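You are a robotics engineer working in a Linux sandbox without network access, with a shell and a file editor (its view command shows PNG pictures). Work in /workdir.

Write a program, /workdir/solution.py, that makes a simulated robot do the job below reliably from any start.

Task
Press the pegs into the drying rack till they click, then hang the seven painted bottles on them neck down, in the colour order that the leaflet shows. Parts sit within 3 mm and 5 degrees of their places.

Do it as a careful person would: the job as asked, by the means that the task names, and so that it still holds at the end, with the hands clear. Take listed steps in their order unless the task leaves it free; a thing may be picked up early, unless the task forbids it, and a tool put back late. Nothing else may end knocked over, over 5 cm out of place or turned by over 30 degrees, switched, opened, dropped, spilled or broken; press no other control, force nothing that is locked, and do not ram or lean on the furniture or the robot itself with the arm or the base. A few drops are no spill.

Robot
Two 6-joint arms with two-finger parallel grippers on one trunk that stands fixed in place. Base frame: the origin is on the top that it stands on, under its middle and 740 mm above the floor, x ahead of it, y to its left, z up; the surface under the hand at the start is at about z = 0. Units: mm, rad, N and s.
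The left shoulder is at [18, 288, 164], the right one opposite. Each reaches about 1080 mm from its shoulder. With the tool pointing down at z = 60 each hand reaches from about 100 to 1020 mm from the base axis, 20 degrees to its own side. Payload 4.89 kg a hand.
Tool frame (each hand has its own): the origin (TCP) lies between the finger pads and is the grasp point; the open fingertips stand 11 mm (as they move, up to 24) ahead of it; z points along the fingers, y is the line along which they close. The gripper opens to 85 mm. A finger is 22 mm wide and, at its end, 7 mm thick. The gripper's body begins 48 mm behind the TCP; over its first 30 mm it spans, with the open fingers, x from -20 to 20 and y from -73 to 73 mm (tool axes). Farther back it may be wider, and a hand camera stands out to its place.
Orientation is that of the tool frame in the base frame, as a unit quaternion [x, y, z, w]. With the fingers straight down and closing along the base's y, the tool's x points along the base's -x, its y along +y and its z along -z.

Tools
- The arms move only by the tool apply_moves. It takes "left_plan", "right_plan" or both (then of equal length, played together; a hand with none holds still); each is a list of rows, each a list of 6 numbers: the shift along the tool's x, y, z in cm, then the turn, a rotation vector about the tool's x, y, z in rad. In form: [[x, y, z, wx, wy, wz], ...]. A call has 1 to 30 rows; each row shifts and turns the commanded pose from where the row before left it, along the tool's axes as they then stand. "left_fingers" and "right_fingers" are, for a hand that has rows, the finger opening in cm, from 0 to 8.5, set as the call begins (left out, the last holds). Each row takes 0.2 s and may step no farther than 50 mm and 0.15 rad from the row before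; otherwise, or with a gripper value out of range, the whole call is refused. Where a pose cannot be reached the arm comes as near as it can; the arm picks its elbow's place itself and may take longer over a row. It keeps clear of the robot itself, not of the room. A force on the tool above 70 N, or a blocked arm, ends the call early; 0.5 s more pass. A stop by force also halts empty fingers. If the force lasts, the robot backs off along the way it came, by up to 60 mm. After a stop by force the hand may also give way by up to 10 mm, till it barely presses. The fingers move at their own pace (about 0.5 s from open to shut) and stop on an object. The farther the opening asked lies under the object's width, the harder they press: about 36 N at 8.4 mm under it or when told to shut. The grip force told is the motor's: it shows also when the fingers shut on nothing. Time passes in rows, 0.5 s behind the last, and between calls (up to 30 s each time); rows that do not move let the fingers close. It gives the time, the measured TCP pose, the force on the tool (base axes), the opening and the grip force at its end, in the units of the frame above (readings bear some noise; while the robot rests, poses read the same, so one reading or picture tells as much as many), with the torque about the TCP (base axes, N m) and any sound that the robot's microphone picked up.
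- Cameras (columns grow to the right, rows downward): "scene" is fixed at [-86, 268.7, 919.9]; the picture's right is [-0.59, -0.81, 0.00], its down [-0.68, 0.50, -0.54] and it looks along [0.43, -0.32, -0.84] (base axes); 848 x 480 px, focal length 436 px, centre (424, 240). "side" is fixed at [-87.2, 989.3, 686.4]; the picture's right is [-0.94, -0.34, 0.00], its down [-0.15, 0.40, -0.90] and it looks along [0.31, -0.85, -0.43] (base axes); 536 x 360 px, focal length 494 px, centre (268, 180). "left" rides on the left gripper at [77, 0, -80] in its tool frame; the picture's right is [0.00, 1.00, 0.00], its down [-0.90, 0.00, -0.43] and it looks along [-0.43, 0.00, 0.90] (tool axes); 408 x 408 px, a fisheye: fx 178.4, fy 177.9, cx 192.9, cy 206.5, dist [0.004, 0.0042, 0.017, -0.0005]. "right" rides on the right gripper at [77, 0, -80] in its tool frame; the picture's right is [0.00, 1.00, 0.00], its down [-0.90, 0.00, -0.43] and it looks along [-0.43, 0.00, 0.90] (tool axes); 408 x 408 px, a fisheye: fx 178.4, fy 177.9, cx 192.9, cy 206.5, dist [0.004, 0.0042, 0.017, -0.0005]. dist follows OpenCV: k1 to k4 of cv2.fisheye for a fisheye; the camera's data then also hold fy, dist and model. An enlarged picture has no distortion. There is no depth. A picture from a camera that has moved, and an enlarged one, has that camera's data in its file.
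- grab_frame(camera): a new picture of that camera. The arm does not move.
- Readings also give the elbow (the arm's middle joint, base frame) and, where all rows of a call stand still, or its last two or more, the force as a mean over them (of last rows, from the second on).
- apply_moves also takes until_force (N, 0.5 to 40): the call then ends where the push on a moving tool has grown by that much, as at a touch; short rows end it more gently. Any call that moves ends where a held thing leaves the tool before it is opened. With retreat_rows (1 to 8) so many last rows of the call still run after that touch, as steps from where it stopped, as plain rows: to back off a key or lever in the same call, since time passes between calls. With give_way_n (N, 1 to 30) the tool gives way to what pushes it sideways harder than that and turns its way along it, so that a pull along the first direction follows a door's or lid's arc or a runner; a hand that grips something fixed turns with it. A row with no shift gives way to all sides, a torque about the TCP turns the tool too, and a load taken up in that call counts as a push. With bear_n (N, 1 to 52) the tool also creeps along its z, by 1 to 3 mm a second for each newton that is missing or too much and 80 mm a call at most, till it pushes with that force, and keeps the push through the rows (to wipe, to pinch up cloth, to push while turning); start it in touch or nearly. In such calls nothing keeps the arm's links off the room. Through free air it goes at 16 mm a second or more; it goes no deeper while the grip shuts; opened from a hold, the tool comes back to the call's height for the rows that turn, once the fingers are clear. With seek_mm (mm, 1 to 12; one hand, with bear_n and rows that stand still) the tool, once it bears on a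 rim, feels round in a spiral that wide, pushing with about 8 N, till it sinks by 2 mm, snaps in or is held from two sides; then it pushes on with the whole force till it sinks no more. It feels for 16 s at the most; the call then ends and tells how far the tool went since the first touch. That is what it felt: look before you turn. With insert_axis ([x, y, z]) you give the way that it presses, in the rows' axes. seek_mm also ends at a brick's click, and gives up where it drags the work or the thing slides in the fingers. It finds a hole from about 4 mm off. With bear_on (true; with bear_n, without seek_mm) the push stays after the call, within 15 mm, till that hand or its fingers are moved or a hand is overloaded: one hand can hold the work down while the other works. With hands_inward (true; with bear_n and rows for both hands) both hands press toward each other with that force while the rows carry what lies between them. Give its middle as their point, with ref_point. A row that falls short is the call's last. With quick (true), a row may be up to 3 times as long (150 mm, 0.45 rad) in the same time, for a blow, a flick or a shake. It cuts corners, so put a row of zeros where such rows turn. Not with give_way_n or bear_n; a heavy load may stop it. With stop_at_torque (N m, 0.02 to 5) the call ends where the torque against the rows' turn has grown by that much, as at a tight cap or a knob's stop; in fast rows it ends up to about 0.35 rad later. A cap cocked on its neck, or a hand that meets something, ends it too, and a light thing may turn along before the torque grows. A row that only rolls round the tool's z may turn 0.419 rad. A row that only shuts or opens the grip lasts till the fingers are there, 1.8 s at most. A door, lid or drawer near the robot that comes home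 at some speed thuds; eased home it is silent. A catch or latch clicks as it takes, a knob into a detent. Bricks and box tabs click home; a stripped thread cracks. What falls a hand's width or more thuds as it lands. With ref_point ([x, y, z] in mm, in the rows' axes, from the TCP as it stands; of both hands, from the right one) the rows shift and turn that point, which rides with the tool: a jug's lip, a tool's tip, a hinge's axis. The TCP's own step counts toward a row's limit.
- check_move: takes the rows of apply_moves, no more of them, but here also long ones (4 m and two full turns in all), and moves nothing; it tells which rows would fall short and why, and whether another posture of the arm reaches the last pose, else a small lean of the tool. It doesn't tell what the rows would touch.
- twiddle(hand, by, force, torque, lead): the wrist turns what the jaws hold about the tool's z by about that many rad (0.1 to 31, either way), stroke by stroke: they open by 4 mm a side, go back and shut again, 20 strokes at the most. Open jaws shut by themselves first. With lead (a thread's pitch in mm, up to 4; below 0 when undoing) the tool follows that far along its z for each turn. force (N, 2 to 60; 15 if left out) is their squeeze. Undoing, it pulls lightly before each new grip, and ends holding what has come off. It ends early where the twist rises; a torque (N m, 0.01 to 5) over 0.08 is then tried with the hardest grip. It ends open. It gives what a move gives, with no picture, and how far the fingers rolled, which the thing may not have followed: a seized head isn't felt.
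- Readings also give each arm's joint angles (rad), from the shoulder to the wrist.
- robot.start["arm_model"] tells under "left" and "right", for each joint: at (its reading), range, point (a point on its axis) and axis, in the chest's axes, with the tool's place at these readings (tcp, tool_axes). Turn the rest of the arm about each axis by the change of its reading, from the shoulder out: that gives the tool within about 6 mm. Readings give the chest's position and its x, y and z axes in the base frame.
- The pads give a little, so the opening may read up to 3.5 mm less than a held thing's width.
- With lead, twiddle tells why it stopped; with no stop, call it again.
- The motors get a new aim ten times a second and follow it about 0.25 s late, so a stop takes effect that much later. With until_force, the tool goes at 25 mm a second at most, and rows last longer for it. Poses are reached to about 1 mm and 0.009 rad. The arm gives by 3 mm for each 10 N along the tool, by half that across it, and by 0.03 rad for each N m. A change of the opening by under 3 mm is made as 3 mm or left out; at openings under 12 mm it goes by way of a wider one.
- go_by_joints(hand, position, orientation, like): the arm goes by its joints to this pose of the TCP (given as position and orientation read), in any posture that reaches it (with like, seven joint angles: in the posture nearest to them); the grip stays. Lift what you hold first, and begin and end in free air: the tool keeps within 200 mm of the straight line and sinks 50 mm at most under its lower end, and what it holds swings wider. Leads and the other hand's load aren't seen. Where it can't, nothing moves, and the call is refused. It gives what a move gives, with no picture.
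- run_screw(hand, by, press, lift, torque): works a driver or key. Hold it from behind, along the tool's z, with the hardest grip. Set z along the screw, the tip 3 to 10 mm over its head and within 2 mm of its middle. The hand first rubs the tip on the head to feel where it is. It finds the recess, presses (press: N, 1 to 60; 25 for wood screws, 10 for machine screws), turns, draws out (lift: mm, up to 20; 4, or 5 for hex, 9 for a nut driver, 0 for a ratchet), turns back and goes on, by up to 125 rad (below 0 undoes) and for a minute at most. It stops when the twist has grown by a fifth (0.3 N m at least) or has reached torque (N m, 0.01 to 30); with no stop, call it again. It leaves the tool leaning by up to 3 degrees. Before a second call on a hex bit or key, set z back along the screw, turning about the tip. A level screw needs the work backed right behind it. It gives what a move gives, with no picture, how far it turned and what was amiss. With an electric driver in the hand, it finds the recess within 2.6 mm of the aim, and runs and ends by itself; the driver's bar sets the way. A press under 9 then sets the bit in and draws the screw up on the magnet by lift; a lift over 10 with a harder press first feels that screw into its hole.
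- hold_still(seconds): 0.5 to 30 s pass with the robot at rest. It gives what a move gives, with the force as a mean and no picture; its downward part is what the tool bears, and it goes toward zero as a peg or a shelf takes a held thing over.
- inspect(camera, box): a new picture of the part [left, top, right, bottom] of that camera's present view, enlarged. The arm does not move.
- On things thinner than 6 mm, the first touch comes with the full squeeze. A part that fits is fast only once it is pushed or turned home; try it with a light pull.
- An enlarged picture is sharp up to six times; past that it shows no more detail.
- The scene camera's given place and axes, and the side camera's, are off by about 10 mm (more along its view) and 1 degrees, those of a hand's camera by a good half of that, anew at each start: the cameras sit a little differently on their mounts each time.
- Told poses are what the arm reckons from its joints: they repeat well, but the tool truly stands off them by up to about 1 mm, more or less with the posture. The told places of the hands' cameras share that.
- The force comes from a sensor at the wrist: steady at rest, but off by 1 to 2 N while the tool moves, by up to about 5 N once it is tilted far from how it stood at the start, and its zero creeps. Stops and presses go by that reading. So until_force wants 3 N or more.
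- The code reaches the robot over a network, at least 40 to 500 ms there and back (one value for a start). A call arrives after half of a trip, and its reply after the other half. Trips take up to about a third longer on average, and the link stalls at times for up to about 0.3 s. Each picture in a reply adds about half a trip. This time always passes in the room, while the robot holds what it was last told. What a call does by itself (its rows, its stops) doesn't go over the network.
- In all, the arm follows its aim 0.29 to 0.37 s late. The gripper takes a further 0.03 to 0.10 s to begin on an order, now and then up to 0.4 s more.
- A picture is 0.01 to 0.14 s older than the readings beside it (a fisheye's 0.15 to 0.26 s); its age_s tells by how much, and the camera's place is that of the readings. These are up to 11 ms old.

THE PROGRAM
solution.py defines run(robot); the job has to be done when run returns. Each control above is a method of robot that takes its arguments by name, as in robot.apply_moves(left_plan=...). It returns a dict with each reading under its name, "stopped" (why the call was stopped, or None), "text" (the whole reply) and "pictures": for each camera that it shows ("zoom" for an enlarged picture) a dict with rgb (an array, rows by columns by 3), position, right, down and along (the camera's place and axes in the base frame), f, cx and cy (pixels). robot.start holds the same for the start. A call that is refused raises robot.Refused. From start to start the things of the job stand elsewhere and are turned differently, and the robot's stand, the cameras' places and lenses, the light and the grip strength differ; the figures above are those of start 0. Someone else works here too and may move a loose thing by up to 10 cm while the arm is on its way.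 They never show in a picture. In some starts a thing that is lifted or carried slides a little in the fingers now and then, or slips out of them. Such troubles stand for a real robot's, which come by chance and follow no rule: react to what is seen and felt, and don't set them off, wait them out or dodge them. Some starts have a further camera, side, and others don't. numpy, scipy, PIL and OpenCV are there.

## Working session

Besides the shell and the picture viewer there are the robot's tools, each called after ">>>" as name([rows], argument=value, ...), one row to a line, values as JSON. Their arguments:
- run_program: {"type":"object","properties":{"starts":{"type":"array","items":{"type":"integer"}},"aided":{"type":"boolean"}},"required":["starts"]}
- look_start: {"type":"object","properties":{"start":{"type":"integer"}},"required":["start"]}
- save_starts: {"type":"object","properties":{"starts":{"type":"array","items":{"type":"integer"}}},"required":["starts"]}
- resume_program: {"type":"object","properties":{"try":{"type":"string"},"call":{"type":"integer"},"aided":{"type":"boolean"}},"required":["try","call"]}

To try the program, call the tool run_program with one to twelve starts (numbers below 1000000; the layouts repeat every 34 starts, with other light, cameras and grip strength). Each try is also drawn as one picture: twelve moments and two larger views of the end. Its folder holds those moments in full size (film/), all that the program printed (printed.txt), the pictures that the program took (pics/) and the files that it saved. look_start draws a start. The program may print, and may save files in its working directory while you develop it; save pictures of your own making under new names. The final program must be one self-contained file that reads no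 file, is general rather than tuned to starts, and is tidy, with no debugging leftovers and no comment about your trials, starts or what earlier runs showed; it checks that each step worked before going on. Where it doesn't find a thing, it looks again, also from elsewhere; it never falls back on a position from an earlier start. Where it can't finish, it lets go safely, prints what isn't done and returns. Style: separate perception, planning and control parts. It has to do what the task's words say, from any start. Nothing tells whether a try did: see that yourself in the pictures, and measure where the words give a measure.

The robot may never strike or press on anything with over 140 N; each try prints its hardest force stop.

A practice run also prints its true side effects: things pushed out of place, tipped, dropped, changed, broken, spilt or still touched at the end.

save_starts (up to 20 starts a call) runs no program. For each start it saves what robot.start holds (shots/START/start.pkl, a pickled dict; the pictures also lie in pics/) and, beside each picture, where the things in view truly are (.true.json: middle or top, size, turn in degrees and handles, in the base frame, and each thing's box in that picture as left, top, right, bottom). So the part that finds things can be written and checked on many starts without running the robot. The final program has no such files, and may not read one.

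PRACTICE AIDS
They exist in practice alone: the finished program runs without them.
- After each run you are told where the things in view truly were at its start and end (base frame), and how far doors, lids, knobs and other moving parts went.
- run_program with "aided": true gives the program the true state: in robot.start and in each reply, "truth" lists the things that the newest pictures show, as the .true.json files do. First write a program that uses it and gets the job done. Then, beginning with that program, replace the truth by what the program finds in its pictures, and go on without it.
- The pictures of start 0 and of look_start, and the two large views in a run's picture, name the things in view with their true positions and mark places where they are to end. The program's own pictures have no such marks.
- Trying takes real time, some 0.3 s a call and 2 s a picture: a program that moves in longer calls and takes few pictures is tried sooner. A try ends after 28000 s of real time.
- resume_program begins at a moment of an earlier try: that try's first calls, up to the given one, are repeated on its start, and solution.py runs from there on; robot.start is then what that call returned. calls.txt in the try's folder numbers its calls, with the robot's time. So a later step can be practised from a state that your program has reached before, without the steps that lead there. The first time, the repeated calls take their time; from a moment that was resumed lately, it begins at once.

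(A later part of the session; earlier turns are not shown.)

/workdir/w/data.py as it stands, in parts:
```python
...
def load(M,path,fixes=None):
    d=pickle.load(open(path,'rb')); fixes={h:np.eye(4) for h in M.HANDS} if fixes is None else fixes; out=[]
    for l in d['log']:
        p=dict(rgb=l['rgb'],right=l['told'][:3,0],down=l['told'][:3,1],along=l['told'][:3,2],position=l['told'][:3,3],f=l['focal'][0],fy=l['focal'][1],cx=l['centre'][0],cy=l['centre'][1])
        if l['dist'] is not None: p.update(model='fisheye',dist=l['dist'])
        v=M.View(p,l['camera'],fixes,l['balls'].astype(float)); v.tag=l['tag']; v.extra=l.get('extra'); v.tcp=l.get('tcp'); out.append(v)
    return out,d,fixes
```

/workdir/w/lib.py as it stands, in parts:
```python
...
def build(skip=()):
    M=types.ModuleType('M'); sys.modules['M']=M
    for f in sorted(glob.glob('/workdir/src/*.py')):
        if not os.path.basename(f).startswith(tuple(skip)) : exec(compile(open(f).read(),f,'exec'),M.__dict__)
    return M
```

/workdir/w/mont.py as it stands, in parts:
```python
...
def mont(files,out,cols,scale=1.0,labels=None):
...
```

```bash
cd /workdir && cat src/h_handler.py w/task_truth.py w/mk.sh w/lib.py w/world.py w/data.py w/truth.py
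```

```text
class Moved(Trouble):
    """A part is not where it was seen before."""


class Handler:
    """The steps of the work, each with a check that it has worked."""

    TOUCH, PRESS = 6.0, 50.0

    def __init__(self, rig, mover, scout, bench):
        self.rig, self.mover, self.scout, self.bench = rig, mover, scout, bench

    def close_on(self, hand, pose, part, width):
        """Feel forward to the pose, shut the fingers and make sure that they hold the part."""
        rig, start = self.rig, self.rig.aim[hand]
        stopped = rig.feel(hand, pose, self.TOUCH)
        opening, short = rig.gap(hand), norm(rig.pose(hand)[:3, 3] - pose[:3, 3])
        if not stopped or short < 4:
            if -5 < rig.set_gap(hand, 0) - width < 5:
                return
            stopped = f"the fingers shut to {rig.gap(hand):.0f} mm"
            rig.set_gap(hand, opening)
        rig.slide(hand, start, rest=0)
        raise Moved(f"the {hand} hand missed the {part}: {stopped}")

    def let_go(self, hand, play):
        """Open the fingers by that much each and back the hand off."""
        rig = self.rig
        rig.load[hand] = None
        rig.set_gap(hand, rig.gap(hand) + 2 * play + 1)
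        self.mover.check(rig.slide(hand, backed_off(rig.aim[hand], BACK_OFF), 160))

    def take(self, part, reach):
        """Look at a loose part once more from just above it, grip it and lift it."""
        rig, hand, load = self.rig, reach.hand, reach.grip.load
        self.mover.go(hand, reach.clear, [reach.raised], reach.opening)
        seen = self.scout.confirm(hand, part)
        planned = load.moved(reach.pose)
        pose = nearest_holding_pose(reach.pose, part.moved(np.linalg.inv(reach.pose)), seen)
        self.mover.check(rig.slide(hand, backed_off(pose, BACK_OFF - 15), gap=reach.opening, rest=0))
        self.close_on(hand, pose, part, reach.grip.width)
        self.bench.loose.remove(part)
        rig.load[hand] = replace(load, colour=part.colour)
        self.mover.check(rig.slide(hand, shifted(rig.aim[hand], reach.lift), 150))
        self.scout.measure_load(hand)

    def pass_on(self, giver, grip, bound_for):
        """Give the load to the other hand, which takes it with that grip and is then bound for that posture."""
        rig, mover, taker = self.rig, self.mover, other_hand(giver)
        opening = grip.width + 2 * PASSING_PLAY
        found = meetings(rig.bulk(giver), rig.load[giver], Bulk(rig.arms[taker], opening), grip,
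                         (rig.joints(giver), bound_for), mover.room())
        for meeting in itertools.islice(found, 4):
            mover.go(giver, meeting.giving)
            if mover.travel(taker, meeting.clear, opening):
                break
        else:
            raise Trouble("the hands find no place to meet")
        self.scout.measure_load(giver, helper=taker)
        part = rig.load[giver].moved(rig.pose(giver))
        pose = nearest_holding_pose(rig.arms[taker].pose(meeting.taking), grip.load, part)
        mover.check(rig.slide(taker, backed_off(pose, BACK_OFF - 15), gap=opening, rest=0))
        self.close_on(taker, pose, part, grip.width)
        rig.load[taker] = replace(grip.load, colour=part.colour)
        self.let_go(giver, 10)

    def bring_over(self, hand, goal, entry):
        """Carry the load to the rack and hover with its lower end just over the entry point, lined up for the goal."""
        rig, mover = self.rig, self.mover
        grip = Grip(rig.load[hand], 16 if goal.shape in BOTTLES else 50, 0)
        options = reaches(hand, rig.arms[hand], goal, [grip], MOUNTING_PLAYS, mover.room())
        if not options:
            raise Trouble(f"the {hand} hand has no room to mount the {goal}")
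        reach = min(options, key=lambda reach: reach.cost + 0.15 * travel(rig.joints(hand), reach.raised))
        mover.go(hand, reach.raised, [rig.arms[hand].joints(reach.pose)])
        hovering = replace(goal, foot=goal.foot + (entry[2] + 14 - min(goal.foot[2], goal.end[2])) * Z)
        self.scout.measure_load(hand)
        for _ in range(3):
            mover.check(rig.slide(hand, nearest_holding_pose(rig.aim[hand], rig.load[hand], hovering)))
            before = rig.load[hand]
            self.scout.measure_load(hand)
            if max(norm(before.foot - rig.load[hand].foot), norm(before.end - rig.load[hand].end)) < 1.5:
                break
        pose = nearest_holding_pose(rig.aim[hand], rig.load[hand], hovering)
        mover.check(rig.slide(hand, pose, rest=0))
        return shifted(pose, goal.foot - hovering.foot)

    def plant_peg(self, hand, index):
        """Stick the held peg into a hole, deep enough to stand there."""
        rig, goal = self.rig, self.bench.seated_peg(index)
        for _ in range(3):
            seat = self.bring_over(hand, goal, self.bench.hole(index))
            hover = rig.aim[hand]
            rig.feel(hand, seat, 8, step=2.5)
            self.mover.check()
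            short = rig.pose(hand)[2, 3] - seat[2, 3]
            print('  peg short',round(short,1))
            if short < HOLE_DEPTH - 6:
                self.bench.pegs[index] = replace(goal, foot=goal.foot + short * Z)
                return self.let_go(hand, 4)
            self.mover.check(rig.slide(hand, hover, rest=0))
        raise Trouble(f"the {goal} does not go into its hole")

    def press_peg(self, index):
        """Press a peg that stands in its hole home with the shut fingertips."""
        rig, mover, peg, goal = self.rig, self.mover, self.bench.pegs[index], self.bench.seated_peg(index)
        options = [(cost + travel(rig.joints(hand), q), hand, q) for hand in HANDS
                   for cost, q in press_postures(rig.arms[hand], peg, rig.aim[hand][:3, 0], mover.room().without(peg))]
        if not options:
            raise Trouble(f"no hand has room to press the {peg}")
        _, hand, q = min(options, key=lambda option: option[0])
        mover.go(hand, q, gap=0)
        over, tips = rig.arms[hand].pose(q), fingertip_reach(0)
        for seconds in (1.6, 3.0):
            mover.check(rig.slide(hand, backed_off(over, 8 - PRESS_HOVER), gap=0, rest=0))
            rig.feel(hand, backed_off(over, -PRESS_HOVER - HOLE_DEPTH), 4)
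            clicked = rig.press(hand, self.PRESS, seconds)
            proud = place(rig.pose(hand), tips * Z)[2] - goal.end[2]
            print('  press',clicked,round(proud,1),rig.force(hand))
            mover.check(rig.slide(hand, over))
            if proud < (2.0 if clicked else 0.0):
                self.bench.pegs[index] = goal
                return
        raise Trouble(f"the {peg} does not click home")

    def hang_bottle(self, hand, index):
        """Lower the held bottle over a peg till the peg bears it, and let go."""
        rig, goal = self.rig, self.bench.hung_bottle(index)
        for _ in range(3):
            seat = self.bring_over(hand, goal, self.bench.pegs[index].end)
            hover = rig.aim[hand]
            rig.feel(hand, shifted(seat, -8 * Z), 4, step=5)
            self.mover.check()
            short = rig.pose(hand)[2, 3] - seat[2, 3]
            print('  bottle short',round(short,1),bool(rig.state['stopped']))
            if short < 10:
                self.bench.bottles[index] = goal
                return self.let_go(hand, 4)
            self.mover.check(rig.slide(hand, hover, rest=0))
        raise Trouble(f"the {goal} does not go over its peg")

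import pickle
def part_of(t):
    sh={s.name:s for s in BOTTLES+PEGS}.get(t['name'])
    if sh is None: return None
    c=np.array(t['centre'],float); y=np.radians(t['yaw']); ti=np.radians(t['tilt'])
    a=np.array([np.sin(y)*np.sin(ti),-np.cos(y)*np.sin(ti),np.cos(ti)])
    if t['tilt']<3: a=Z.copy()
    if abs(t['tilt']-90)<4: a=unit(a*[1,1,0])
    return Part(sh,c-a*sh.length/2,a)
class Scout:
    def __init__(s,rig,mover,bench): s.rig,s.mover,s.bench=rig,mover,bench; s.log=[]
    def keep(s,tag,v,extra=None):
        s.log.append(dict(tag=tag,camera=v.camera,rgb=v.rgb,told=v.told,focal=v.focal,centre=v.centre,dist=v.dist,balls=v.balls.astype(np.float32),tcp=s.rig.pose(v.camera),extra=extra,time=s.rig.state['time']))
    def truth(s,h): return s.rig.robot.grab_frame(camera=h).get('truth',[])
    def survey(s):
        rig,mv,B=s.rig,s.mover,s.bench; th=list(rig.robot.start['truth'])
        B.boxes={i:b for i,b in enumerate([(pose_of([450,0,0],X,Z),np.array([310,2000,180])),(pose_of([640,0,0],X,Z),np.array([150,2000,270])),(pose_of([1170,0,0],X,Z),np.array([500,2000,2000]))])}
        for h in HANDS: rig.arms[h].pans=(min(rig.joints(h)[0],0)-0.02,3)
        for h in HANDS: mv.unfold(h)
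        for h,y in (('left',350),('left',50),('right',-600),('right',-300)):
            T=np.array([330,y,0.])
            try: mv.look_from([h],T,(480,560),(0,0.3,0.55),lambda p,l:3000*-l[:,2])
            except Trouble as e: print('NOLOOK',h,y); continue
            s.keep('wide',rig.picture(h))
            for dx in (-130,130):
                for dy in (-110,110): s.keep('tile',rig.close_up(h,T+[dx,dy,0],170))
            for t in s.truth(h):
                if not any(t['name']==u['name'] and norm(np.subtract(t['centre'],u['centre']))<15 for u in th): th.append(t)
        s.th=th
        parts=[p for p in map(part_of,th) if p is not None]
        P=np.array([p.middle for p in parts if p.shape in PEGS]); bc=P.mean(0)-[110,0,0]
        for p in parts:
            if p.lying and p.axis@(p.middle-bc)<0: p.foot,p.axis=p.end,-p.axis
        B.loose=parts; B.order=['']*7
        B.rack=rack=pose_of([280 if P[:,0].mean()>430 else 230,round((P[:,1].max()-126+340-15)/50)*50+15,28.],X,Z)
        L=([t for t in th if 'leaflet' in t['name'] and 'drying' in t['name']]+[dict(centre=[rack[0,3]+335,rack[1,3]-90,133],yaw=-90)])[0]
        c=np.array(L['centre']); f=heading(np.radians(L['yaw']+90)); left=np.cross(Z,f)
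        up=np.cos(0.54)*Z+np.sin(0.54)*f; n=np.cross(left,up); foot=c*[1,1,0]-96*f
        d=unit(P[np.argmax(P[:,1])]-P[np.argmin(P[:,1])])*[1,1,0]
        B.boxes=dict(rack=(shifted(rack,-14*Z),RACK_SIZE/2),leaflet=(pose_of(foot+up*155+n*60+left*600,n,up),np.array([60,810,155.])),wall=(pose_of(c+f*600,f,Z),np.array([500,3000,3000.])),holder=(pose_of(P.mean(0)*[1,1,0]+22*Z,d,Z),np.array([150,16,22.])))
        mv.limit_pans()
        for h in HANDS:
            seen=[];seenl=[]
            for k in range(4):
                def merit(p,l):
                    if not seen: return 0*l[:,2]
                    d=np.min([Rotation.from_matrix(q[:3,:3].T@p[:,:3,:3]).magnitude() for q in seen],0)
                    dl=np.min([angle_between(l,q) for q in seenl],0)
                    return 900*np.minimum(d,1.3)+1500*np.minimum(dl,0.6)
                mv.look_from([h],rack[:3,3],(260,340),(0,0.4,0.7),merit)
                seen.append(rig.pose(h)); v=rig.close_up(h,place(rack,HOLES),22); seenl.append(unit(rack[:3,3]-v.eye)); s.keep('cal',v)
    def confirm(s,hand,part):
        rig=s.rig; s.keep('confirm',rig.close_up(hand,[part.foot,part.end],part.shape.radius+15),(part.shape.name,part.foot,part.axis))
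        ps=[p for p in map(part_of,s.truth(hand)) if p is not None and p.shape is part.shape]
        if not ps: return part
        p=min(ps,key=lambda p:norm(p.middle-part.middle))
        if p.axis@part.axis<0: p=p.reversed()
        if norm(p.middle-part.middle)>5:
            print('MOVED',part,part.middle,'->',[q.middle for q in ps]); 
            ps=[q for q in ps if all(norm(q.middle-o.middle)>5 for o in s.bench.parts)]
            if ps: s.bench.loose[s.bench.loose.index(part)]=ps[0]
            raise Moved('moved')
        return p
    def measure_load(s,hand,helper=None):
        rig=s.rig; p=rig.load[hand].moved(rig.pose(hand))
        for h in (hand,helper):
            if h: s.keep('load',rig.close_up(h,[p.foot,p.end],p.shape.radius+15),(p.shape.name,p.foot,p.axis,hand))
        ts=[t for t in s.truth(hand) if t['name']==p.shape.name]
        if ts:
            t=min(ts,key=lambda t:norm(t['centre']-p.middle)); s.log[-1]['truth']=t
            p.shape in PEGS and norm(t['centre']-p.middle)<1.6 or print('  load',hand,round(rig.state['time']),'off',((t['centre']-p.middle)@rig.pose(hand)[:3,:3]).round(1),'tilt',t['tilt'],round(np.degrees(angle_between(p.axis,Z))),'gap',rig.gap(hand),'F',rig.force(hand))
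def run(robot):
    import contextlib,traceback
    with open('out.txt','w',buffering=1) as f, contextlib.redirect_stdout(f):
        try: run_(robot)
        except Exception: traceback.print_exc(file=f)
    print(open('out.txt').read()[-200:])
def run_(robot):
    rig=Rig(robot); B=Bench(); mv=Mover(rig,B); sc=Scout(rig,mv,B); H=Handler(rig,mv,sc,B)
    try:
        sc.survey(); print('surveyed',rig.state['time'])
        for attempt in range(20):
            mv.limit_pans()
            if len(B.pegs)<7: groups=[{i:B.seated_peg(i) for i in r if i not in B.pegs} for r in (range(3),range(3,7))]
            else: groups=[{i:B.hung_bottle(i) for i in r if i not in B.bottles} for r in (range(3),range(3,7))]
            if not any(groups): break
            e=None
            for i,g in {**groups[0],**groups[1]}.items():
                e=choose_errand(g,[p for p in B.loose if p.shape is g.shape],rig.arms,{h:rig.joints(h) for h in HANDS},mv.room())
                if e: e.index=i; break
            if e is None: print('NO ERRAND'); break
            print(round(rig.state['time']),e.index,e.part,e.part.middle.round(),e.pick.hand,round(e.pick.grip.height),e.pick.grip.load.axis.round(1),round(e.pick.opening),'>',e.mount.hand,e.mount.grip.load.axis.round(1))
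            try: H.take(e.part,e.pick)
            except Moved as x: print(x); continue
            mv.limit_pans()
            if e.pick.hand!=e.mount.hand: H.pass_on(e.pick.hand,e.mount.grip,e.mount.raised)
            if e.part.shape in PEGS: H.plant_peg(e.mount.hand,e.index); H.press_peg(e.index)
            else: H.hang_bottle(e.mount.hand,e.index)
        print('DONE',len(B.pegs),len(B.bottles),rig.state['time'])
        for h in HANDS: mv.rise(h,380)
        for lean in (0.5,0.9):
            h=mv.look_from(HANDS,B.rack[:3,3]+80*Z,(380,450),(lean,)); sc.keep('end',rig.close_up(h,B.rack[:3,3]+80*Z,190))
    finally:
        pickle.dump(dict(log=sc.log,truth=sc.th),open('log.pkl','wb'))
#!/bin/sh
cd /workdir; cat src/*.py "$@" > solution.py
import sys,types,glob,os
sys.path[:0]=['/workdir','/workdir/w']
def build(skip=()):
    M=types.ModuleType('M'); sys.modules['M']=M
    for f in sorted(glob.glob('/workdir/src/*.py')):
        if not os.path.basename(f).startswith(tuple(skip)) : exec(compile(open(f).read(),f,'exec'),M.__dict__)
    return M
import numpy as np, truth
def world(M,th):
    parts=[p for p in (truth.part_of(M,t) for t in th) if p is not None]
    for p in parts:
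        if p.axis[2]>0.99: p.foot=p.middle-M.Z*p.shape.length/2; p.axis=M.Z.copy()
        elif p.lying:
            m=p.middle; p.axis=M.unit(p.axis*[1,1,0]); p.foot=m-p.axis*p.shape.length/2
    P=np.array([p.middle for p in parts if p.shape in M.PEGS]); bc=P.mean(0)-[110,0,0]
    for p in parts:
        if p.lying and p.axis@(p.middle-bc)<0: p.foot,p.axis=p.end,-p.axis
    P=np.array([p.middle for p in parts if p.shape in M.PEGS])
    rack=M.pose_of([280 if P[:,0].mean()>430 else 230,round((P[:,1].max()-126+340-15)/50)*50+15,28.],M.X,M.Z)
    L=([t for t in th if 'leaflet' in t['name'] and 'drying' in t['name']]+[dict(centre=[rack[0,3]+335,rack[1,3]-90,133],yaw=-90)])[0]
    c=np.array(L['centre']); yaw=np.radians(L['yaw']+90); f=M.heading(yaw); left=np.cross(M.Z,f)
    up=np.cos(0.54)*M.Z+np.sin(0.54)*f; n=np.cross(left,up)
    foot=c*[1,1,0]-96*f
    boxes=[(M.shifted(rack,-14*M.Z),M.RACK_SIZE/2),(M.pose_of(foot+up*155+n*60+left*600,n,up),np.array([60,810,155.])),(M.pose_of(c+f*600,f,M.Z),np.array([500,3000,3000.]))]
    d=M.unit(P[np.argmax(P[:,1])]-P[np.argmin(P[:,1])])*[1,1,0]
    boxes.append((M.pose_of(P.mean(0)*[1,1,0]+22*M.Z,d,M.Z),np.array([150,16,22.])))
    return parts,rack,boxes
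import pickle,numpy as np
def load(M,path,fixes=None):
    d=pickle.load(open(path,'rb')); fixes={h:np.eye(4) for h in M.HANDS} if fixes is None else fixes; out=[]
    for l in d['log']:
        p=dict(rgb=l['rgb'],right=l['told'][:3,0],down=l['told'][:3,1],along=l['told'][:3,2],position=l['told'][:3,3],f=l['focal'][0],fy=l['focal'][1],cx=l['centre'][0],cy=l['centre'][1])
        if l['dist'] is not None: p.update(model='fisheye',dist=l['dist'])
        v=M.View(p,l['camera'],fixes,l['balls'].astype(float)); v.tag=l['tag']; v.extra=l.get('extra'); v.tcp=l.get('tcp'); out.append(v)
    return out,d,fixes
import json,pickle
def things(s):
    th={}
    for c in ['scene','side','left','right']:
        try: t=json.load(open(f'/workdir/shots/{s}/pics/000_{c}.true.json'))['things']
        except: continue
        for x in t: th[(x['name'],tuple(x['centre']))]=x
    return list(th.values())
def start(s): return pickle.load(open(f'/workdir/shots/{s}/start.pkl','rb'))
import numpy as np
def part_of(M,t):
    sh={s.name:s for s in M.BOTTLES+M.PEGS}.get(t['name'])
    if sh is None: return None
    c=np.array(t['centre'],float); y=np.radians(t['yaw']); ti=np.radians(t['tilt'])
    a=np.array([np.sin(y)*np.sin(ti),-np.cos(y)*np.sin(ti),np.cos(ti)])
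    return M.Part(sh,c-a*sh.length/2,a)
```

```bash
cd /workdir && cat w/t5.py w/t6.py w/task_map.py w/fake.py w/t1.py w/t2.py w/mont.py; ls runs; ls runs/009_start12 runs/009_start12/film; cat runs/009_start12/out.txt
```

```text
import sys,pickle,re,collections; sys.path[:0]=['/workdir','/workdir/w']
import numpy as np, solution as M, truth
np.set_printoptions(suppress=True,linewidth=200,precision=0)
s=truth.start(12); arms={h:M.Arm(s['arm_model'][h],np.array(s['chest position'])) for h in M.HANDS}
L=pickle.load(open('/workdir/runs/010_start12/map.pkl','rb'))+pickle.load(open('/workdir/runs/010_start1/map.pkl','rb'))
def load():
    for l in L:
        m=re.search(r'row (\d+)',l['text']); l['row']=int(m.group(1))-1 if m and 'short' in l['text'] else None
        l['why']=re.sub(r'[-\d.]+','#',l['text'])[:170]
        o=M.other_hand(l['hand']); l['other']=M.Bulk(arms[o],min(l['ogap'],85)).balls(l['oq']); l['bulk']=M.Bulk(arms[l['hand']],min(l['gap'],85)); l['G']=M.pair_gaps(l['bulk'],l['qs'],l['other'])
load()
if __name__=='__main__':
    for l in L[:3]: print(l['text'][:700],l['keys'])
    print(collections.Counter(l['why'] for l in L).most_common(8))
    for k in range(7):
        S=[l for l in L if l['k']==k]; v=np.array([l['G'][l['row'],k] for l in S if l['row'] is not None])
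        print(k,len(S),'never',sum(l['row'] is None for l in S),np.sort(v))
from t5 import *
for l in L:
    if l['row'] is None: continue
    G=l['G'][l['row']]; k=l['k']
    if (k in(0,1) and G[k]>12) or (k in (2,3) and G[k]>22) or (k in(4,5) and G[k]>20) or (k==6 and G[k]>4):
        q=l['qs'][l['row']]; inward,elbow,wrist,link,T=arms[l['hand']].skeleton(q)
        c=l['bulk'].centres(q)[0]; g=M.ball_gaps(c,l['bulk'].radius,M.TRUNK[:,:3],M.TRUNK[:,3]); i=g.argmin()
        print(k,l['hand'][0],l['row'],G,'q',np.round(q*100),'elbow',elbow,'wrist',wrist,'tcp',T[:3,3],'near',c[i],re.search(r'\(row \d+: ([^;]*);([^;]*)',l['text']).groups())

import pickle
def pair_gaps(bulk,q,other):
    c=bulk.centres(q); r,g=bulk.radius,bulk.group
    def gap(sel,oc,orad): return ball_gaps(c[:,sel],r[sel],oc,orad).min(1)
    ol=other[:,4]<BODY; link=(g>MOUNT)&(g<BODY); hand=g>=BODY
    return np.stack([gap(link,TRUNK[:,:3],TRUNK[:,3]),gap(hand,TRUNK[:,:3],TRUNK[:,3]),gap(g>=WRIST,c[:,g<=UPPER],r[g<=UPPER]),gap(hand&(r<40),c[:,g==FORE],r[g==FORE]),
      gap(link,other[ol,:3],other[ol,3]),np.minimum(gap(link,other[~ol,:3],other[~ol,3]),gap(hand,other[ol,:3],other[ol,3])),gap(hand,other[~ol,:3],other[~ol,3])],1)
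def run(robot):
    rig=Rig(robot); B=Bench(); mv=Mover(rig,B); rnd=np.random.default_rng(int(rig.joints('left')[0]*1e4)%1000); log=[]
    B.boxes={i:b for i,b in enumerate([(pose_of([450,0,0],X,Z),np.array([310,2000,180])),(pose_of([640,0,0],X,Z),np.array([150,2000,270])),(pose_of([1170,0,0],X,Z),np.array([500,2000,2000]))])}
    try:
      for hand,oq,myq,classes in (('right',[-0.5,-0.3,1.2,0.9,1.57,0],[0.3,-0.3,1.65,1.35,1.57,0],(0,1,2,3)),('left',None,[0.3,-0.3,1.65,1.35,1.57,0],(0,1,2,3)),
                                ('right',[0.6,0.04,1.53,1.87,0.69,-2.24],[-0.5,-0.3,1.65,1.35,1.57,0],(4,5,6,6)),('left',[0.1,-0.2,1.9,1.3,0.9,1.0],[-0.5,-0.3,1.65,1.35,1.57,0],(4,5,6,6))):
        o=other_hand(hand); arm=rig.arms[hand]
        if oq is None: oq=[-0.5,-0.3,1.2,0.9,1.57,0]
        mv.go(hand,np.array([-0.5,-0.3,1.2,0.9,1.57,0])); mv.go(o,np.array(oq),gap=rnd.choice([24,50])); mv.travel(hand,np.array(myq),gap=rnd.choice([30,66]))
        bulk=rig.bulk(hand); other=rig.balls(o); q0=rig.joints(hand); count=np.zeros(7,int); want=np.bincount(classes,minlength=7)*25
        for it in range(20000):
            if (count>=want).all(): break
            goal=np.array([rnd.uniform(-1,1.6),rnd.uniform(-0.9,0.9),rnd.uniform(0.9,2.8),rnd.uniform(-0.8,3.8),rnd.uniform(0.4,2.7),rnd.uniform(-2.9,2.9)])
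            g=pair_gaps(bulk,goal,other)[0]
            if g.min()>0 or count[g.argmin()]>=want[g.argmin()]: continue
            q=np.linspace(q0,goal,80); G=pair_gaps(bulk,q,other); m=G.min(1)
            if m.min()>-12: continue
            e=np.argmax(m<-12); k=G[e].argmin()
            if count[k]>=want[k] or arm.ease(q[:e+1]).min()<0 or (bulk.centres(q[e])[0,bulk.group>MOUNT,2]<40).any(): continue
            far=np.flatnonzero(G[:e,k]>(60 if k!=3 else 35)); b=far[-1] if len(far) else 0
            qs=np.r_[np.linspace(q0,q[b],7)[1:],np.linspace(q[b],q[e],25)[1:]]
            try: r=robot.check_move(**{hand+'_plan':rig.rows(hand,arm.pose(qs))})
            except robot.Refused as x: print(x); continue
            count[k]+=1; log.append(dict(hand=hand,k=k,qs=qs,oq=rig.joints(o),gap=rig.gap(hand),ogap=rig.gap(o),text=r['text'],keys=list(r)))
        print(count)
    finally: pickle.dump(log,open('map.pkl','wb'))
"""kinematic stand-in for the robot, to try planning offline"""
import sys,copy; sys.path.insert(0,'/workdir/w')
import numpy as np
from truth import start,things
class Fake:
    class Refused(Exception): pass
    def __init__(s,n,M):
        s.M=M; s.start=start(n); s.start['truth']=things(n); s.st={k:v for k,v in s.start.items() if k not in('pictures',)}
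        s.arms={h:M.Arm(s.start['arm_model'][h],np.array(s.start['chest position'])) for h in M.HANDS}; s.calls=0
        s.T={h:s.arms[h].pose(np.array(s.st[h+'_joint angles'])[M.Arm.MOVING]) for h in M.HANDS}
        s.mount={h:np.linalg.inv(s.T[h])@M.View(s.start['pictures'][h],h,{},None).told for h in M.HANDS}
    def setq(s,h,q):
        s.T[h]=T=s.arms[h].pose(q); s.st[h+'_joint angles']=list(np.insert(q,2,0)); s.st[h+'_position']=list(T[:3,3]); s.st[h+'_orientation']=list(s.M.Rotation.from_matrix(T[:3,:3]).as_quat())
    def apply_moves(s,**k):
        s.calls+=1
        for h in s.M.HANDS:
            if h+'_plan' in k:
                rows=k[h+'_plan']; assert 1<=len(rows)<=30,len(rows); T=s.T[h]
                for r in rows:
                    r=np.array(r); assert np.linalg.norm(r[:3])<=5 and np.linalg.norm(r[3:])<=0.15,r
                    T=T@s.M.pose_from_vector(r*[10,10,10,1,1,1])
                if np.abs(rows).max()>1e-9: s.setq(h,s.arms[h].joints(T))
                s.st['time']+=0.2*len(rows)+0.7
                if h+'_fingers' in k:
                    g=k[h+'_fingers']*10
                    if g==0 and len(rows)==3: g=sys._getframe(3).f_locals.get('width',0)
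                    s.st[h+'_finger_gap']=g
        s.st['text']='heard: snap' if 'bear_n' in k else '';s.st['stopped']=None
        if 0: pass
        return dict(s.st)
    def go_by_joints(s,hand,position,orientation,like):
        s.setq(hand,np.array(like)[s.M.Arm.MOVING]); s.st['time']+=1.5; return dict(s.st)
    def pic(s,h):
        p=dict(s.start['pictures'][h]); C=s.T[h]@s.mount[h]; p['right'],p['down'],p['along'],p['position']=C[:3].T; return p
    def grab_frame(s,camera): return dict(pictures={camera:s.pic(camera)})
    def inspect(s,camera,box): return dict(pictures={'zoom':s.pic(camera)})
import sys,time,io,contextlib; sys.path[:0]=['/workdir','/workdir/w']
import solution as M
from fake import Fake
for n in map(int,sys.argv[1:]):
    t=time.time(); f=Fake(n,M); o=io.StringIO()
    try:
        with contextlib.redirect_stdout(o): M.run(f)
    except M.Trouble as e: print(o.getvalue()[-300:],'TROUBLE',e)
    out=o.getvalue(); print(n,round(f.st['time']),f.calls,round(time.time()-t,1),[l for l in out.split('\n') if l.startswith(('NO','DONE'))],flush=True)
    if len(sys.argv)==2: print('\n'.join(l for l in out.split('\n') if l[:1].isdigit() or l.startswith('surv')))
import sys,time; sys.path[:0]=['/workdir','/workdir/w']
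import numpy as np, types, truth, world
M=types.ModuleType('M'); sys.modules['M']=M
exec(''.join(open('/workdir/src/'+f).read() for f in ('a_head.py','b_parts.py','c1_view.py','d1_plan.py','d2_grips.py')),M.__dict__)
for n in map(int,sys.argv[1:]):
    s=truth.start(n); arms={h:M.Arm(s['arm_model'][h],np.array(s['chest position'])) for h in M.HANDS}
    th=truth.things(n)
    try: parts,rack,boxes=world.world(M,th)
    except Exception as e: print(n,'no world',e); continue
    room=M.Room(parts,boxes); t=time.time()
    def best(part,ch,plays,room):
        out=[]
        for h in M.HANDS:
            r=M.reaches(h,arms[h],part,ch,plays,room.without(part)); b=min(r,key=lambda x:x.cost) if r else None; out.append((round(b.cost) if not part.lying else (round(b.cost),round(b.grip.height),round(b.opening),round(float(b.pose[2,1]),2))) if r else None)
        return out
    print('start',n,len(parts),rack[:2,3])
    pegs=[p for p in parts if p.shape in M.PEGS]
    print('  pegs',[best(p,M.end_grips(p.shape),M.plays_for(p),room.without(*[q for q in pegs if q.shape is M.LONG_PEG and p.shape is M.SHORT_PEG])) for p in pegs])
    room=room.without(*pegs); H=M.place(rack,M.HOLES); out=[]
    for i in range(7):
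        g=M.Part(M.PEG_FOR[i],H[i]-20*M.Z,M.Z); out.append(best(g,M.mounting_grips(g.shape),M.MOUNTING_PLAYS,room)); room.parts.append(g)
    print('  holes',out)
    print('  bottles',[(p.shape.name[0]+'L'*int(p.lying),p.middle[:2].round().astype(int).tolist(),best(p,(M.side_grips if p.lying else M.end_grips)(p.shape),M.plays_for(p),room)) for p in parts if p.shape in M.BOTTLES])
    out=[]; room=room.without(*[p for p in parts if p.shape is M.CORDIAL])
    for i in range(7):
        g=M.Part(M.BOTTLE_FOR[i],H[i]+(M.PEG_FOR[i].length-16)*M.Z,-M.Z); out.append(best(g,M.mounting_grips(g.shape),M.MOUNTING_PLAYS,room)); room.parts.append(g)
    print('  hang',out,round(time.time()-t,1))
import sys,cv2,numpy as np
def mont(files,out,cols,scale=1.0,labels=None):
    ims=[cv2.imread(f) if isinstance(f,str) else f for f in files]
    h=max(i.shape[0] for i in ims); w=max(i.shape[1] for i in ims)
    rows=(len(ims)+cols-1)//cols
    M=np.zeros((rows*h,cols*w,3),np.uint8)
    for k,i in enumerate(ims):
        i=i.copy()
        if labels: cv2.putText(i,str(labels[k]),(5,20),0,0.7,(0,255,255),2)
        M[k//cols*h:k//cols*h+i.shape[0],k%cols*w:k%cols*w+i.shape[1]]=i
    if scale!=1: M=cv2.resize(M,None,fx=scale,fy=scale,interpolation=cv2.INTER_AREA if scale<1 else cv2.INTER_CUBIC)
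    cv2.imwrite(out,M)
003_start12
004_start12
005_start12
006_start12
007_start0
007_start14
007_start21
007_start3
007_start30
007_start31
008_start0
008_start12
008_start14
008_start22
008_start6
008_start8
009_start0
009_start12
009_start14
009_start22
009_start6
009_start8
010_start1
010_start12
runs/009_start12:
calls.txt
film
film.png
log.pkl
out.txt
pics
printed.txt
solution.py

runs/009_start12/film:
00_0s.png
01_26s.png
02_72s.png
03_96s.png
04_125s.png
05_161s.png
06_235s.png
07_296s.png
08_370s.png
09_467s.png
10_643s.png
11_747s.png
surveyed 50.0
50 0 long peg [460.  59.  95.] left 143 [ 0.  0. -1.] 28 > left [ 0.  0. -1.]
  load left 75 off [-1.6  0.   0.4] tilt 0 0 gap 10.0 F [ 0.4 -0.3  0. ]
  peg short 4.9
  press True -1.1 [4.900e-01 3.000e-02 3.595e+01]
91 1 long peg [460. -67.  95.] left 143 [ 0.  0. -1.] 28 > left [ 0.  0. -1.]
  peg short 5.0
  press True -1.2 [ 0.48 -0.2  35.44]
129 2 long peg [ 460. -109.   95.] right 143 [ 0.  0. -1.] 28 > right [ 0.  0. -1.]
  load right 149 off [-0.2  0.2  1.9] tilt 0 0 gap 10.0 F [ 0.  -0.5 -0.5]
  load right 152 off [0.3 0.1 1.7] tilt 0 0 gap 10.0 F [ 0.5 -0.4 -0.9]
  peg short 5.1
  press True -1.2 [4.300e-01 2.000e-02 3.394e+01]
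169 3 short peg [460. 101.  80.] right 113 [-0.3  0.  -1. ] 28 > right [-0.3  0.  -1. ]
  peg short 9.6
  press True -1.1 [ 0.53  0.64 28.66]
216 4 short peg [460.  17.  80.] right 113 [ 0.  0. -1.] 28 > right [ 0.  0. -1.]
  peg short 6.4
  press True -1.3 [ 0.57  0.18 32.15]
255 5 short peg [460. -25.  80.] right 113 [ 0.  0. -1.] 28 > right [ 0.  0. -1.]
  peg short 6.3
  press True -1.3 [ 0.43  0.13 33.11]
291 6 short peg [ 460. -151.   80.] right 113 [ 0.  0. -1.] 28 > right [ 0.  0. -1.]
  peg short 5.7
  press True -1.3 [ 0.46  0.12 33.84]
328 0 cordial bottle [386. 105.  74.] right 121 [ 0.  0. -1.] 53 > left [0. 0. 1.]
  load right 342 off [-0.3 -0.2  0.1] tilt 0 0 gap 23.7 F [ 0.2 -0.1 -2.3]
  load right 355 off [ 0.4  0.1 -0.2] tilt 44 44 gap 23.7 F [-0.2 -0.3 -3.4]
  load left 374 off [-0.3 -0.3  0.5] tilt 180 180 gap 48.0 F [-0.1 -0.2 -0.7]
  load left 376 off [-0.5  0.2  0.7] tilt 180 180 gap 48.0 F [ 1.   0.2 -0.1]
  bottle short 1.4 True
387 1 cordial bottle [ 339. -163.   74.] right 121 [ 0.  0. -1.] 53 > left [0. 0. 1.]
  load right 402 off [-0.3 -0.7 -0.4] tilt 0 0 gap 22.8 F [ 1.1  0.4 -1.7]
  load right 414 off [-0.4  0.3 -0.8] tilt 64 64 gap 22.8 F [ 0.5 -1.4 -4.1]
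  load left 433 off [-0.8  0.2  1. ] tilt 179 180 gap 47.2 F [ 0.5 -0.5 -1.3]
  load left 434 off [-0.5  0.   1. ] tilt 180 180 gap 47.2 F [ 0.2 -0.1 -0.5]
  bottle short 1.7 True
446 2 cordial bottle [ 451. -288.   24.] right 60 [ 0.9  0.  -0.3] 78 > left [0. 0. 1.]
  load right 460 off [ 0.7 -0.2  0.2] tilt 90 90 gap 46.4 F [ 0.7 -0.4 -2.8]
  load right 467 off [ 0.6  0.3 -0.1] tilt 128 128 gap 46.4 F [ 0.9 -1.5 -4.5]
  load left 481 off [ 0.2 -0.2  1. ] tilt 179 180 gap 47.2 F [ 0.3 -0.3 -0.6]
  load left 483 off [-0.  -0.   1.2] tilt 180 180 gap 47.2 F [ 0.3  0.2 -0.3]
  bottle short 1.8 True
494 3 mini bottle [240. -93.  59.] right 91 [ 0.  0. -1.] 53 > left [0.3 0.  1. ]
  load right 509 off [-0.3  0.2  0.7] tilt 0 0 gap 22.8 F [ 0.  -0.2 -2.2]
  load right 521 off [-0.5  0.1  0.7] tilt 64 64 gap 22.8 F [ 0.3 -1.4 -4.5]
  load left 537 off [-0.4 -0.1 -0.3] tilt 180 180 gap 39.3 F [-1.4  0.2 -1.1]
  load left 539 off [-0.2  0.1 -0.8] tilt 180 180 gap 39.3 F [-1.   0.1 -1. ]
  bottle short 0.1 True
549 4 mini bottle [219.  88.  59.] left 91 [ 0.  0. -1.] 53 > right [0. 0. 1.]
  load left 568 off [-0.5  0.4 -0.4] tilt 0 0 gap 23.1 F [ 0.2 -0.7 -1.2]
  load left 577 off [-0.6  0.2  0. ] tilt 42 42 gap 23.1 F [ 2.3 -1.2 -0.3]
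  load right 600 off [-0.4  0.3 -0.4] tilt 180 180 gap 39.6 F [ 0.1 -0.5 -1.8]
  load right 602 off [-0.1 -0.2 -0.8] tilt 180 180 gap 39.6 F [ 0.4 -1.1 -1.3]
  bottle short 0.2 True
612 5 mini bottle [ 221. -182.   59.] left 91 [ 0.  0. -1.] 53 > right [0. 0. 1.]
  load left 632 off [ 0.2  1.2 -0.8] tilt 0 0 gap 23.7 F [ 0.3 -0.5 -1.9]
  load left 641 off [ 0.2  0.4 -0.9] tilt 31 31 gap 23.7 F [ 2.4 -2.2  0. ]
  load right 663 off [ 0.4 -0.3  0.5] tilt 180 180 gap 39.6 F [ 0.  -0.5 -1.5]
  load right 665 off [ 0.6 -0.2  0.7] tilt 179 180 gap 39.6 F [ 0.1 -0.9 -1.2]
  bottle short 1.7 True
675 6 mini bottle [236.  -8.  59.] left 91 [ 0.  0. -1.] 53 > right [0. 0. 1.]
  load left 694 off [ 0.7  0.7 -0.2] tilt 0 0 gap 23.7 F [ 0.  -0.2 -1.6]
  load left 703 off [ 0.9  0.1 -0.6] tilt 31 31 gap 23.7 F [ 2.1 -1.3 -0.7]
  load right 725 off [-0.8 -0.1  0.1] tilt 177 180 gap 39.6 F [ 0.2 -1.4 -1.9]
  load right 727 off [-1.7 -0.1 -0.2] tilt 177 180 gap 39.6 F [ 0.5 -0.9 -1.1]
  bottle short 0.4 True
DONE 7 7 737.3
```

View /workdir/start0/pics/000_scene.png

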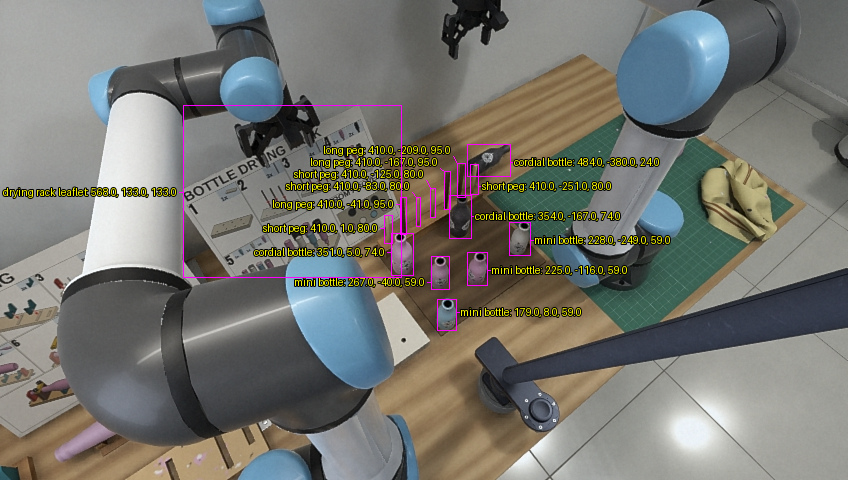

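View /workdir/runs/009_start12/film.png

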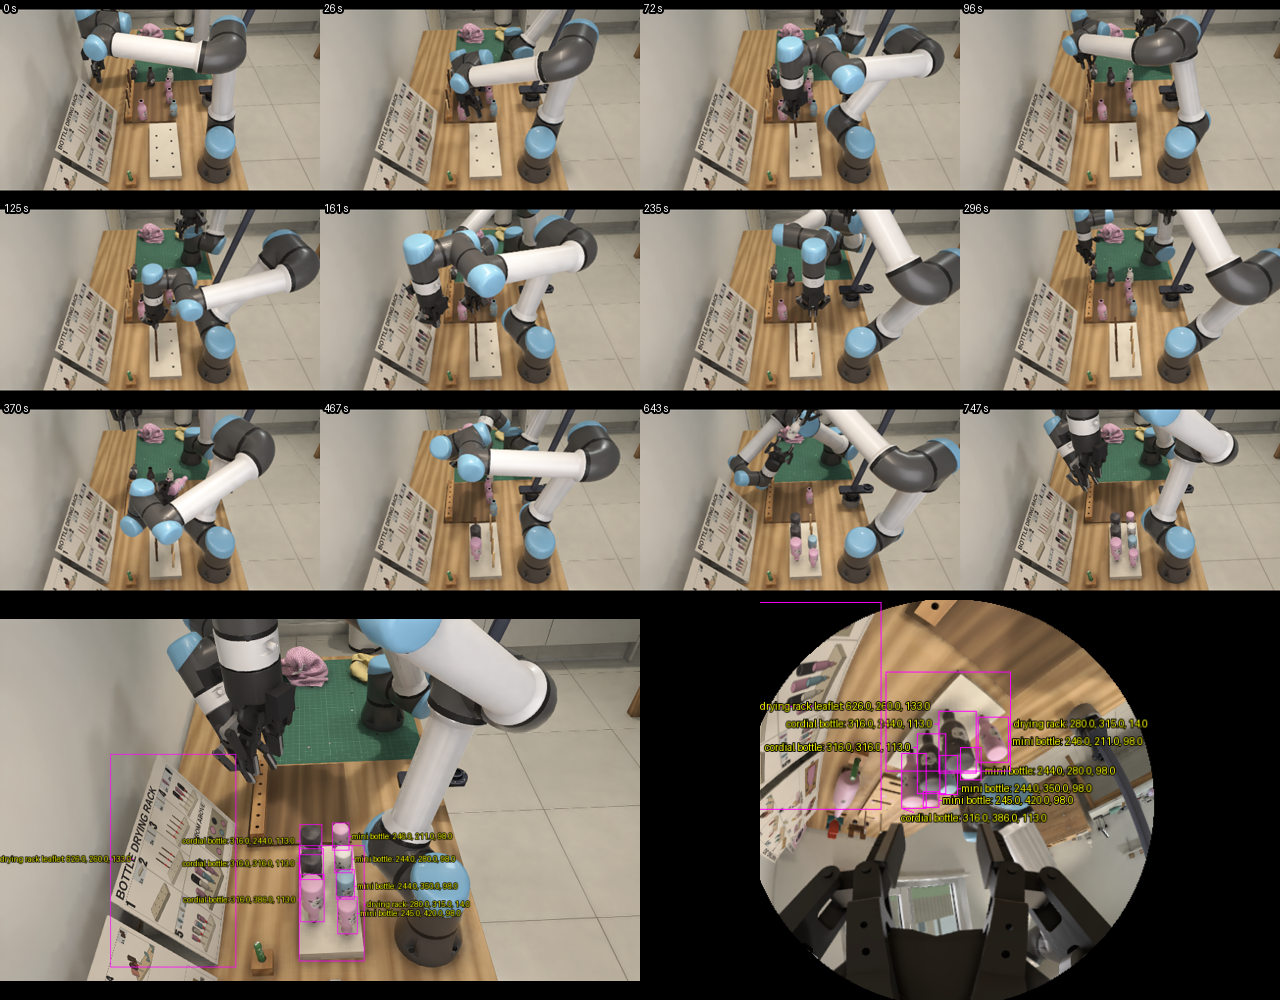

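```bash
cd /workdir && cat > w/t7.py <<'E'
from lib import *
import data,cv2,numpy as np,mont,collections
M=build()
for s in (0,3,14,30,31):
    V,d,fx=data.load(M,f'/workdir/runs/007_start{s}/log.pkl')
    print(s,collections.Counter(v.tag for v in V),[v.rgb.shape for v in V if v.tag=='leaflet'])
    if s==0: L=[v for v in V if v.tag=='leaflet']
    else: L+=[v for v in V if v.tag=='leaflet'][-1:]
mont.mont([v.rgb[...,::-1] for v in L[:6]],'/workdir/w/a.png',3,0.8)
E
cd w && python3 t7.py; cat collect.py
```

```text
0 Counter({'wide2': 15, 'cal': 12, 'bottle': 7, 'wide': 4, 'zoom': 4, 'pegs': 2, 'leaflet': 1}) [(408, 408, 3)]
3 Counter({'wide2': 15, 'cal': 12, 'bottle': 7, 'wide': 4, 'zoom': 4, 'pegs': 2, 'leaflet': 1}) [(408, 408, 3)]
14 Counter({'wide2': 15, 'cal': 12, 'bottle': 7, 'wide': 4, 'zoom': 4, 'pegs': 2, 'leaflet': 1}) [(408, 408, 3)]
30 Counter({'wide2': 15, 'cal': 12, 'bottle': 7, 'wide': 4, 'zoom': 4, 'pegs': 2, 'leaflet': 1}) [(408, 408, 3)]
31 Counter({'wide2': 15, 'cal': 12, 'bottle': 7, 'wide': 4, 'zoom': 4, 'pegs': 2, 'leaflet': 1}) [(408, 408, 3)]
import pickle,time
def run(robot):
    rig=Rig(robot); log=[]
    unknown=[(pose_of([450,0,0],X,Z),np.array([310,2000,180])),(pose_of([640,0,0],X,Z),np.array([150,2000,270])),(pose_of([1170,0,0],X,Z),np.array([500,2000,2000]))]
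    mv=Mover(rig,lambda:Room([],unknown))
    def keep(tag,v,extra=None):
        log.append(dict(tag=tag,camera=v.camera,rgb=v.rgb,told=v.told,focal=v.focal,centre=v.centre,dist=v.dist,balls=v.balls.astype(np.float32),tcp=rig.pose(v.camera),extra=extra)); print(tag,v.camera,rig.state['time'],np.round(v.eye),round(v.focal[0]))
    truth=robot.start['truth']
    for h in HANDS: rig.arms[h].least_pan=min(rig.joints(h)[0],0)-0.02
    try:
        for h in HANDS:
            if rig.arms[h].ease(rig.joints(h))>=0: mv.rise(h,380)
        for h in HANDS: mv.unfold(h)
        print('unfolded',rig.state['time'],rig.joints('right'))
        for h,y in (('left',350),('left',50),('right',-600),('right',-300)):
            T=np.array([330,y,0.])
            mv.look_from([h],T,(480,560),(0,0.3,0.55),lambda p,l:3000*-l[:,2])
            keep('wide',rig.picture(h)); keep('zoom',rig.close_up(h,T+[[-170,-170,0],[170,-170,0],[170,170,0],[-170,170,0]]))
        pegs=[t for t in truth if 'peg' in t['name']]
        P=np.array([t['centre'] for t in pegs]); 
        rack=np.array([280 if P[:,0].mean()>430 else 230,round((P[:,1].max()-126+340-15)/50)*50+15,28.]); print('rack',rack)
        for h in HANDS:
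            seen=[]
            for k in range(6):
                def merit(p,l):
                    if not seen: return 0*l[:,2]
                    d=np.min([Rotation.from_matrix(s[:3,:3].T@p[:,:3,:3]).magnitude() for s in seen],0)
                    dl=np.min([angle_between(l,s) for s in seenl],0)
                    return 1200*np.minimum(d,1.3)+1500*np.minimum(dl,0.6)
                if k==0: seenl=[]
                mv.look_from([h],rack,(290,380),(0,0.4,0.7),merit)
                seen.append(rig.pose(h)); v=rig.close_up(h,rack+HOLES,22); seenl.append(unit(rack-v.eye)); keep('cal',v)
                keep('wide2',rig.picture(h))
        T=rack+[280,-140,30]
        h=mv.look_from(HANDS,T,(330,400),(0.4,0.7),lambda p,l:2500*l[:,0]-1000*np.abs(l[:,1])); keep('leaflet',rig.close_up(h,T,170)); keep('wide2',rig.picture(h))
        M=P.mean(0)
        for sgn in (1,-1):
            h=mv.look_from(HANDS,M,(330,400),(0.4,0.7),lambda p,l:2500*l@unit([0.5,sgn,0])); keep('pegs',rig.close_up(h,np.r_[P+[0,0,80],P-[0,0,50]],15)); keep('wide2',rig.picture(h))
        for t in [t for t in truth if t['name'] in('mini bottle','cordial bottle')]:
            c=np.array(t['centre'],float)
            try: h=mv.look_from(HANDS,c,(300,380),(0.3,0.55))
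            except Trouble as e: print('NO',e); continue
            keep('bottle',rig.close_up(h,c,85),t)
    finally:
        pickle.dump(dict(log=log,truth=truth),open('log.pkl','wb'))
```

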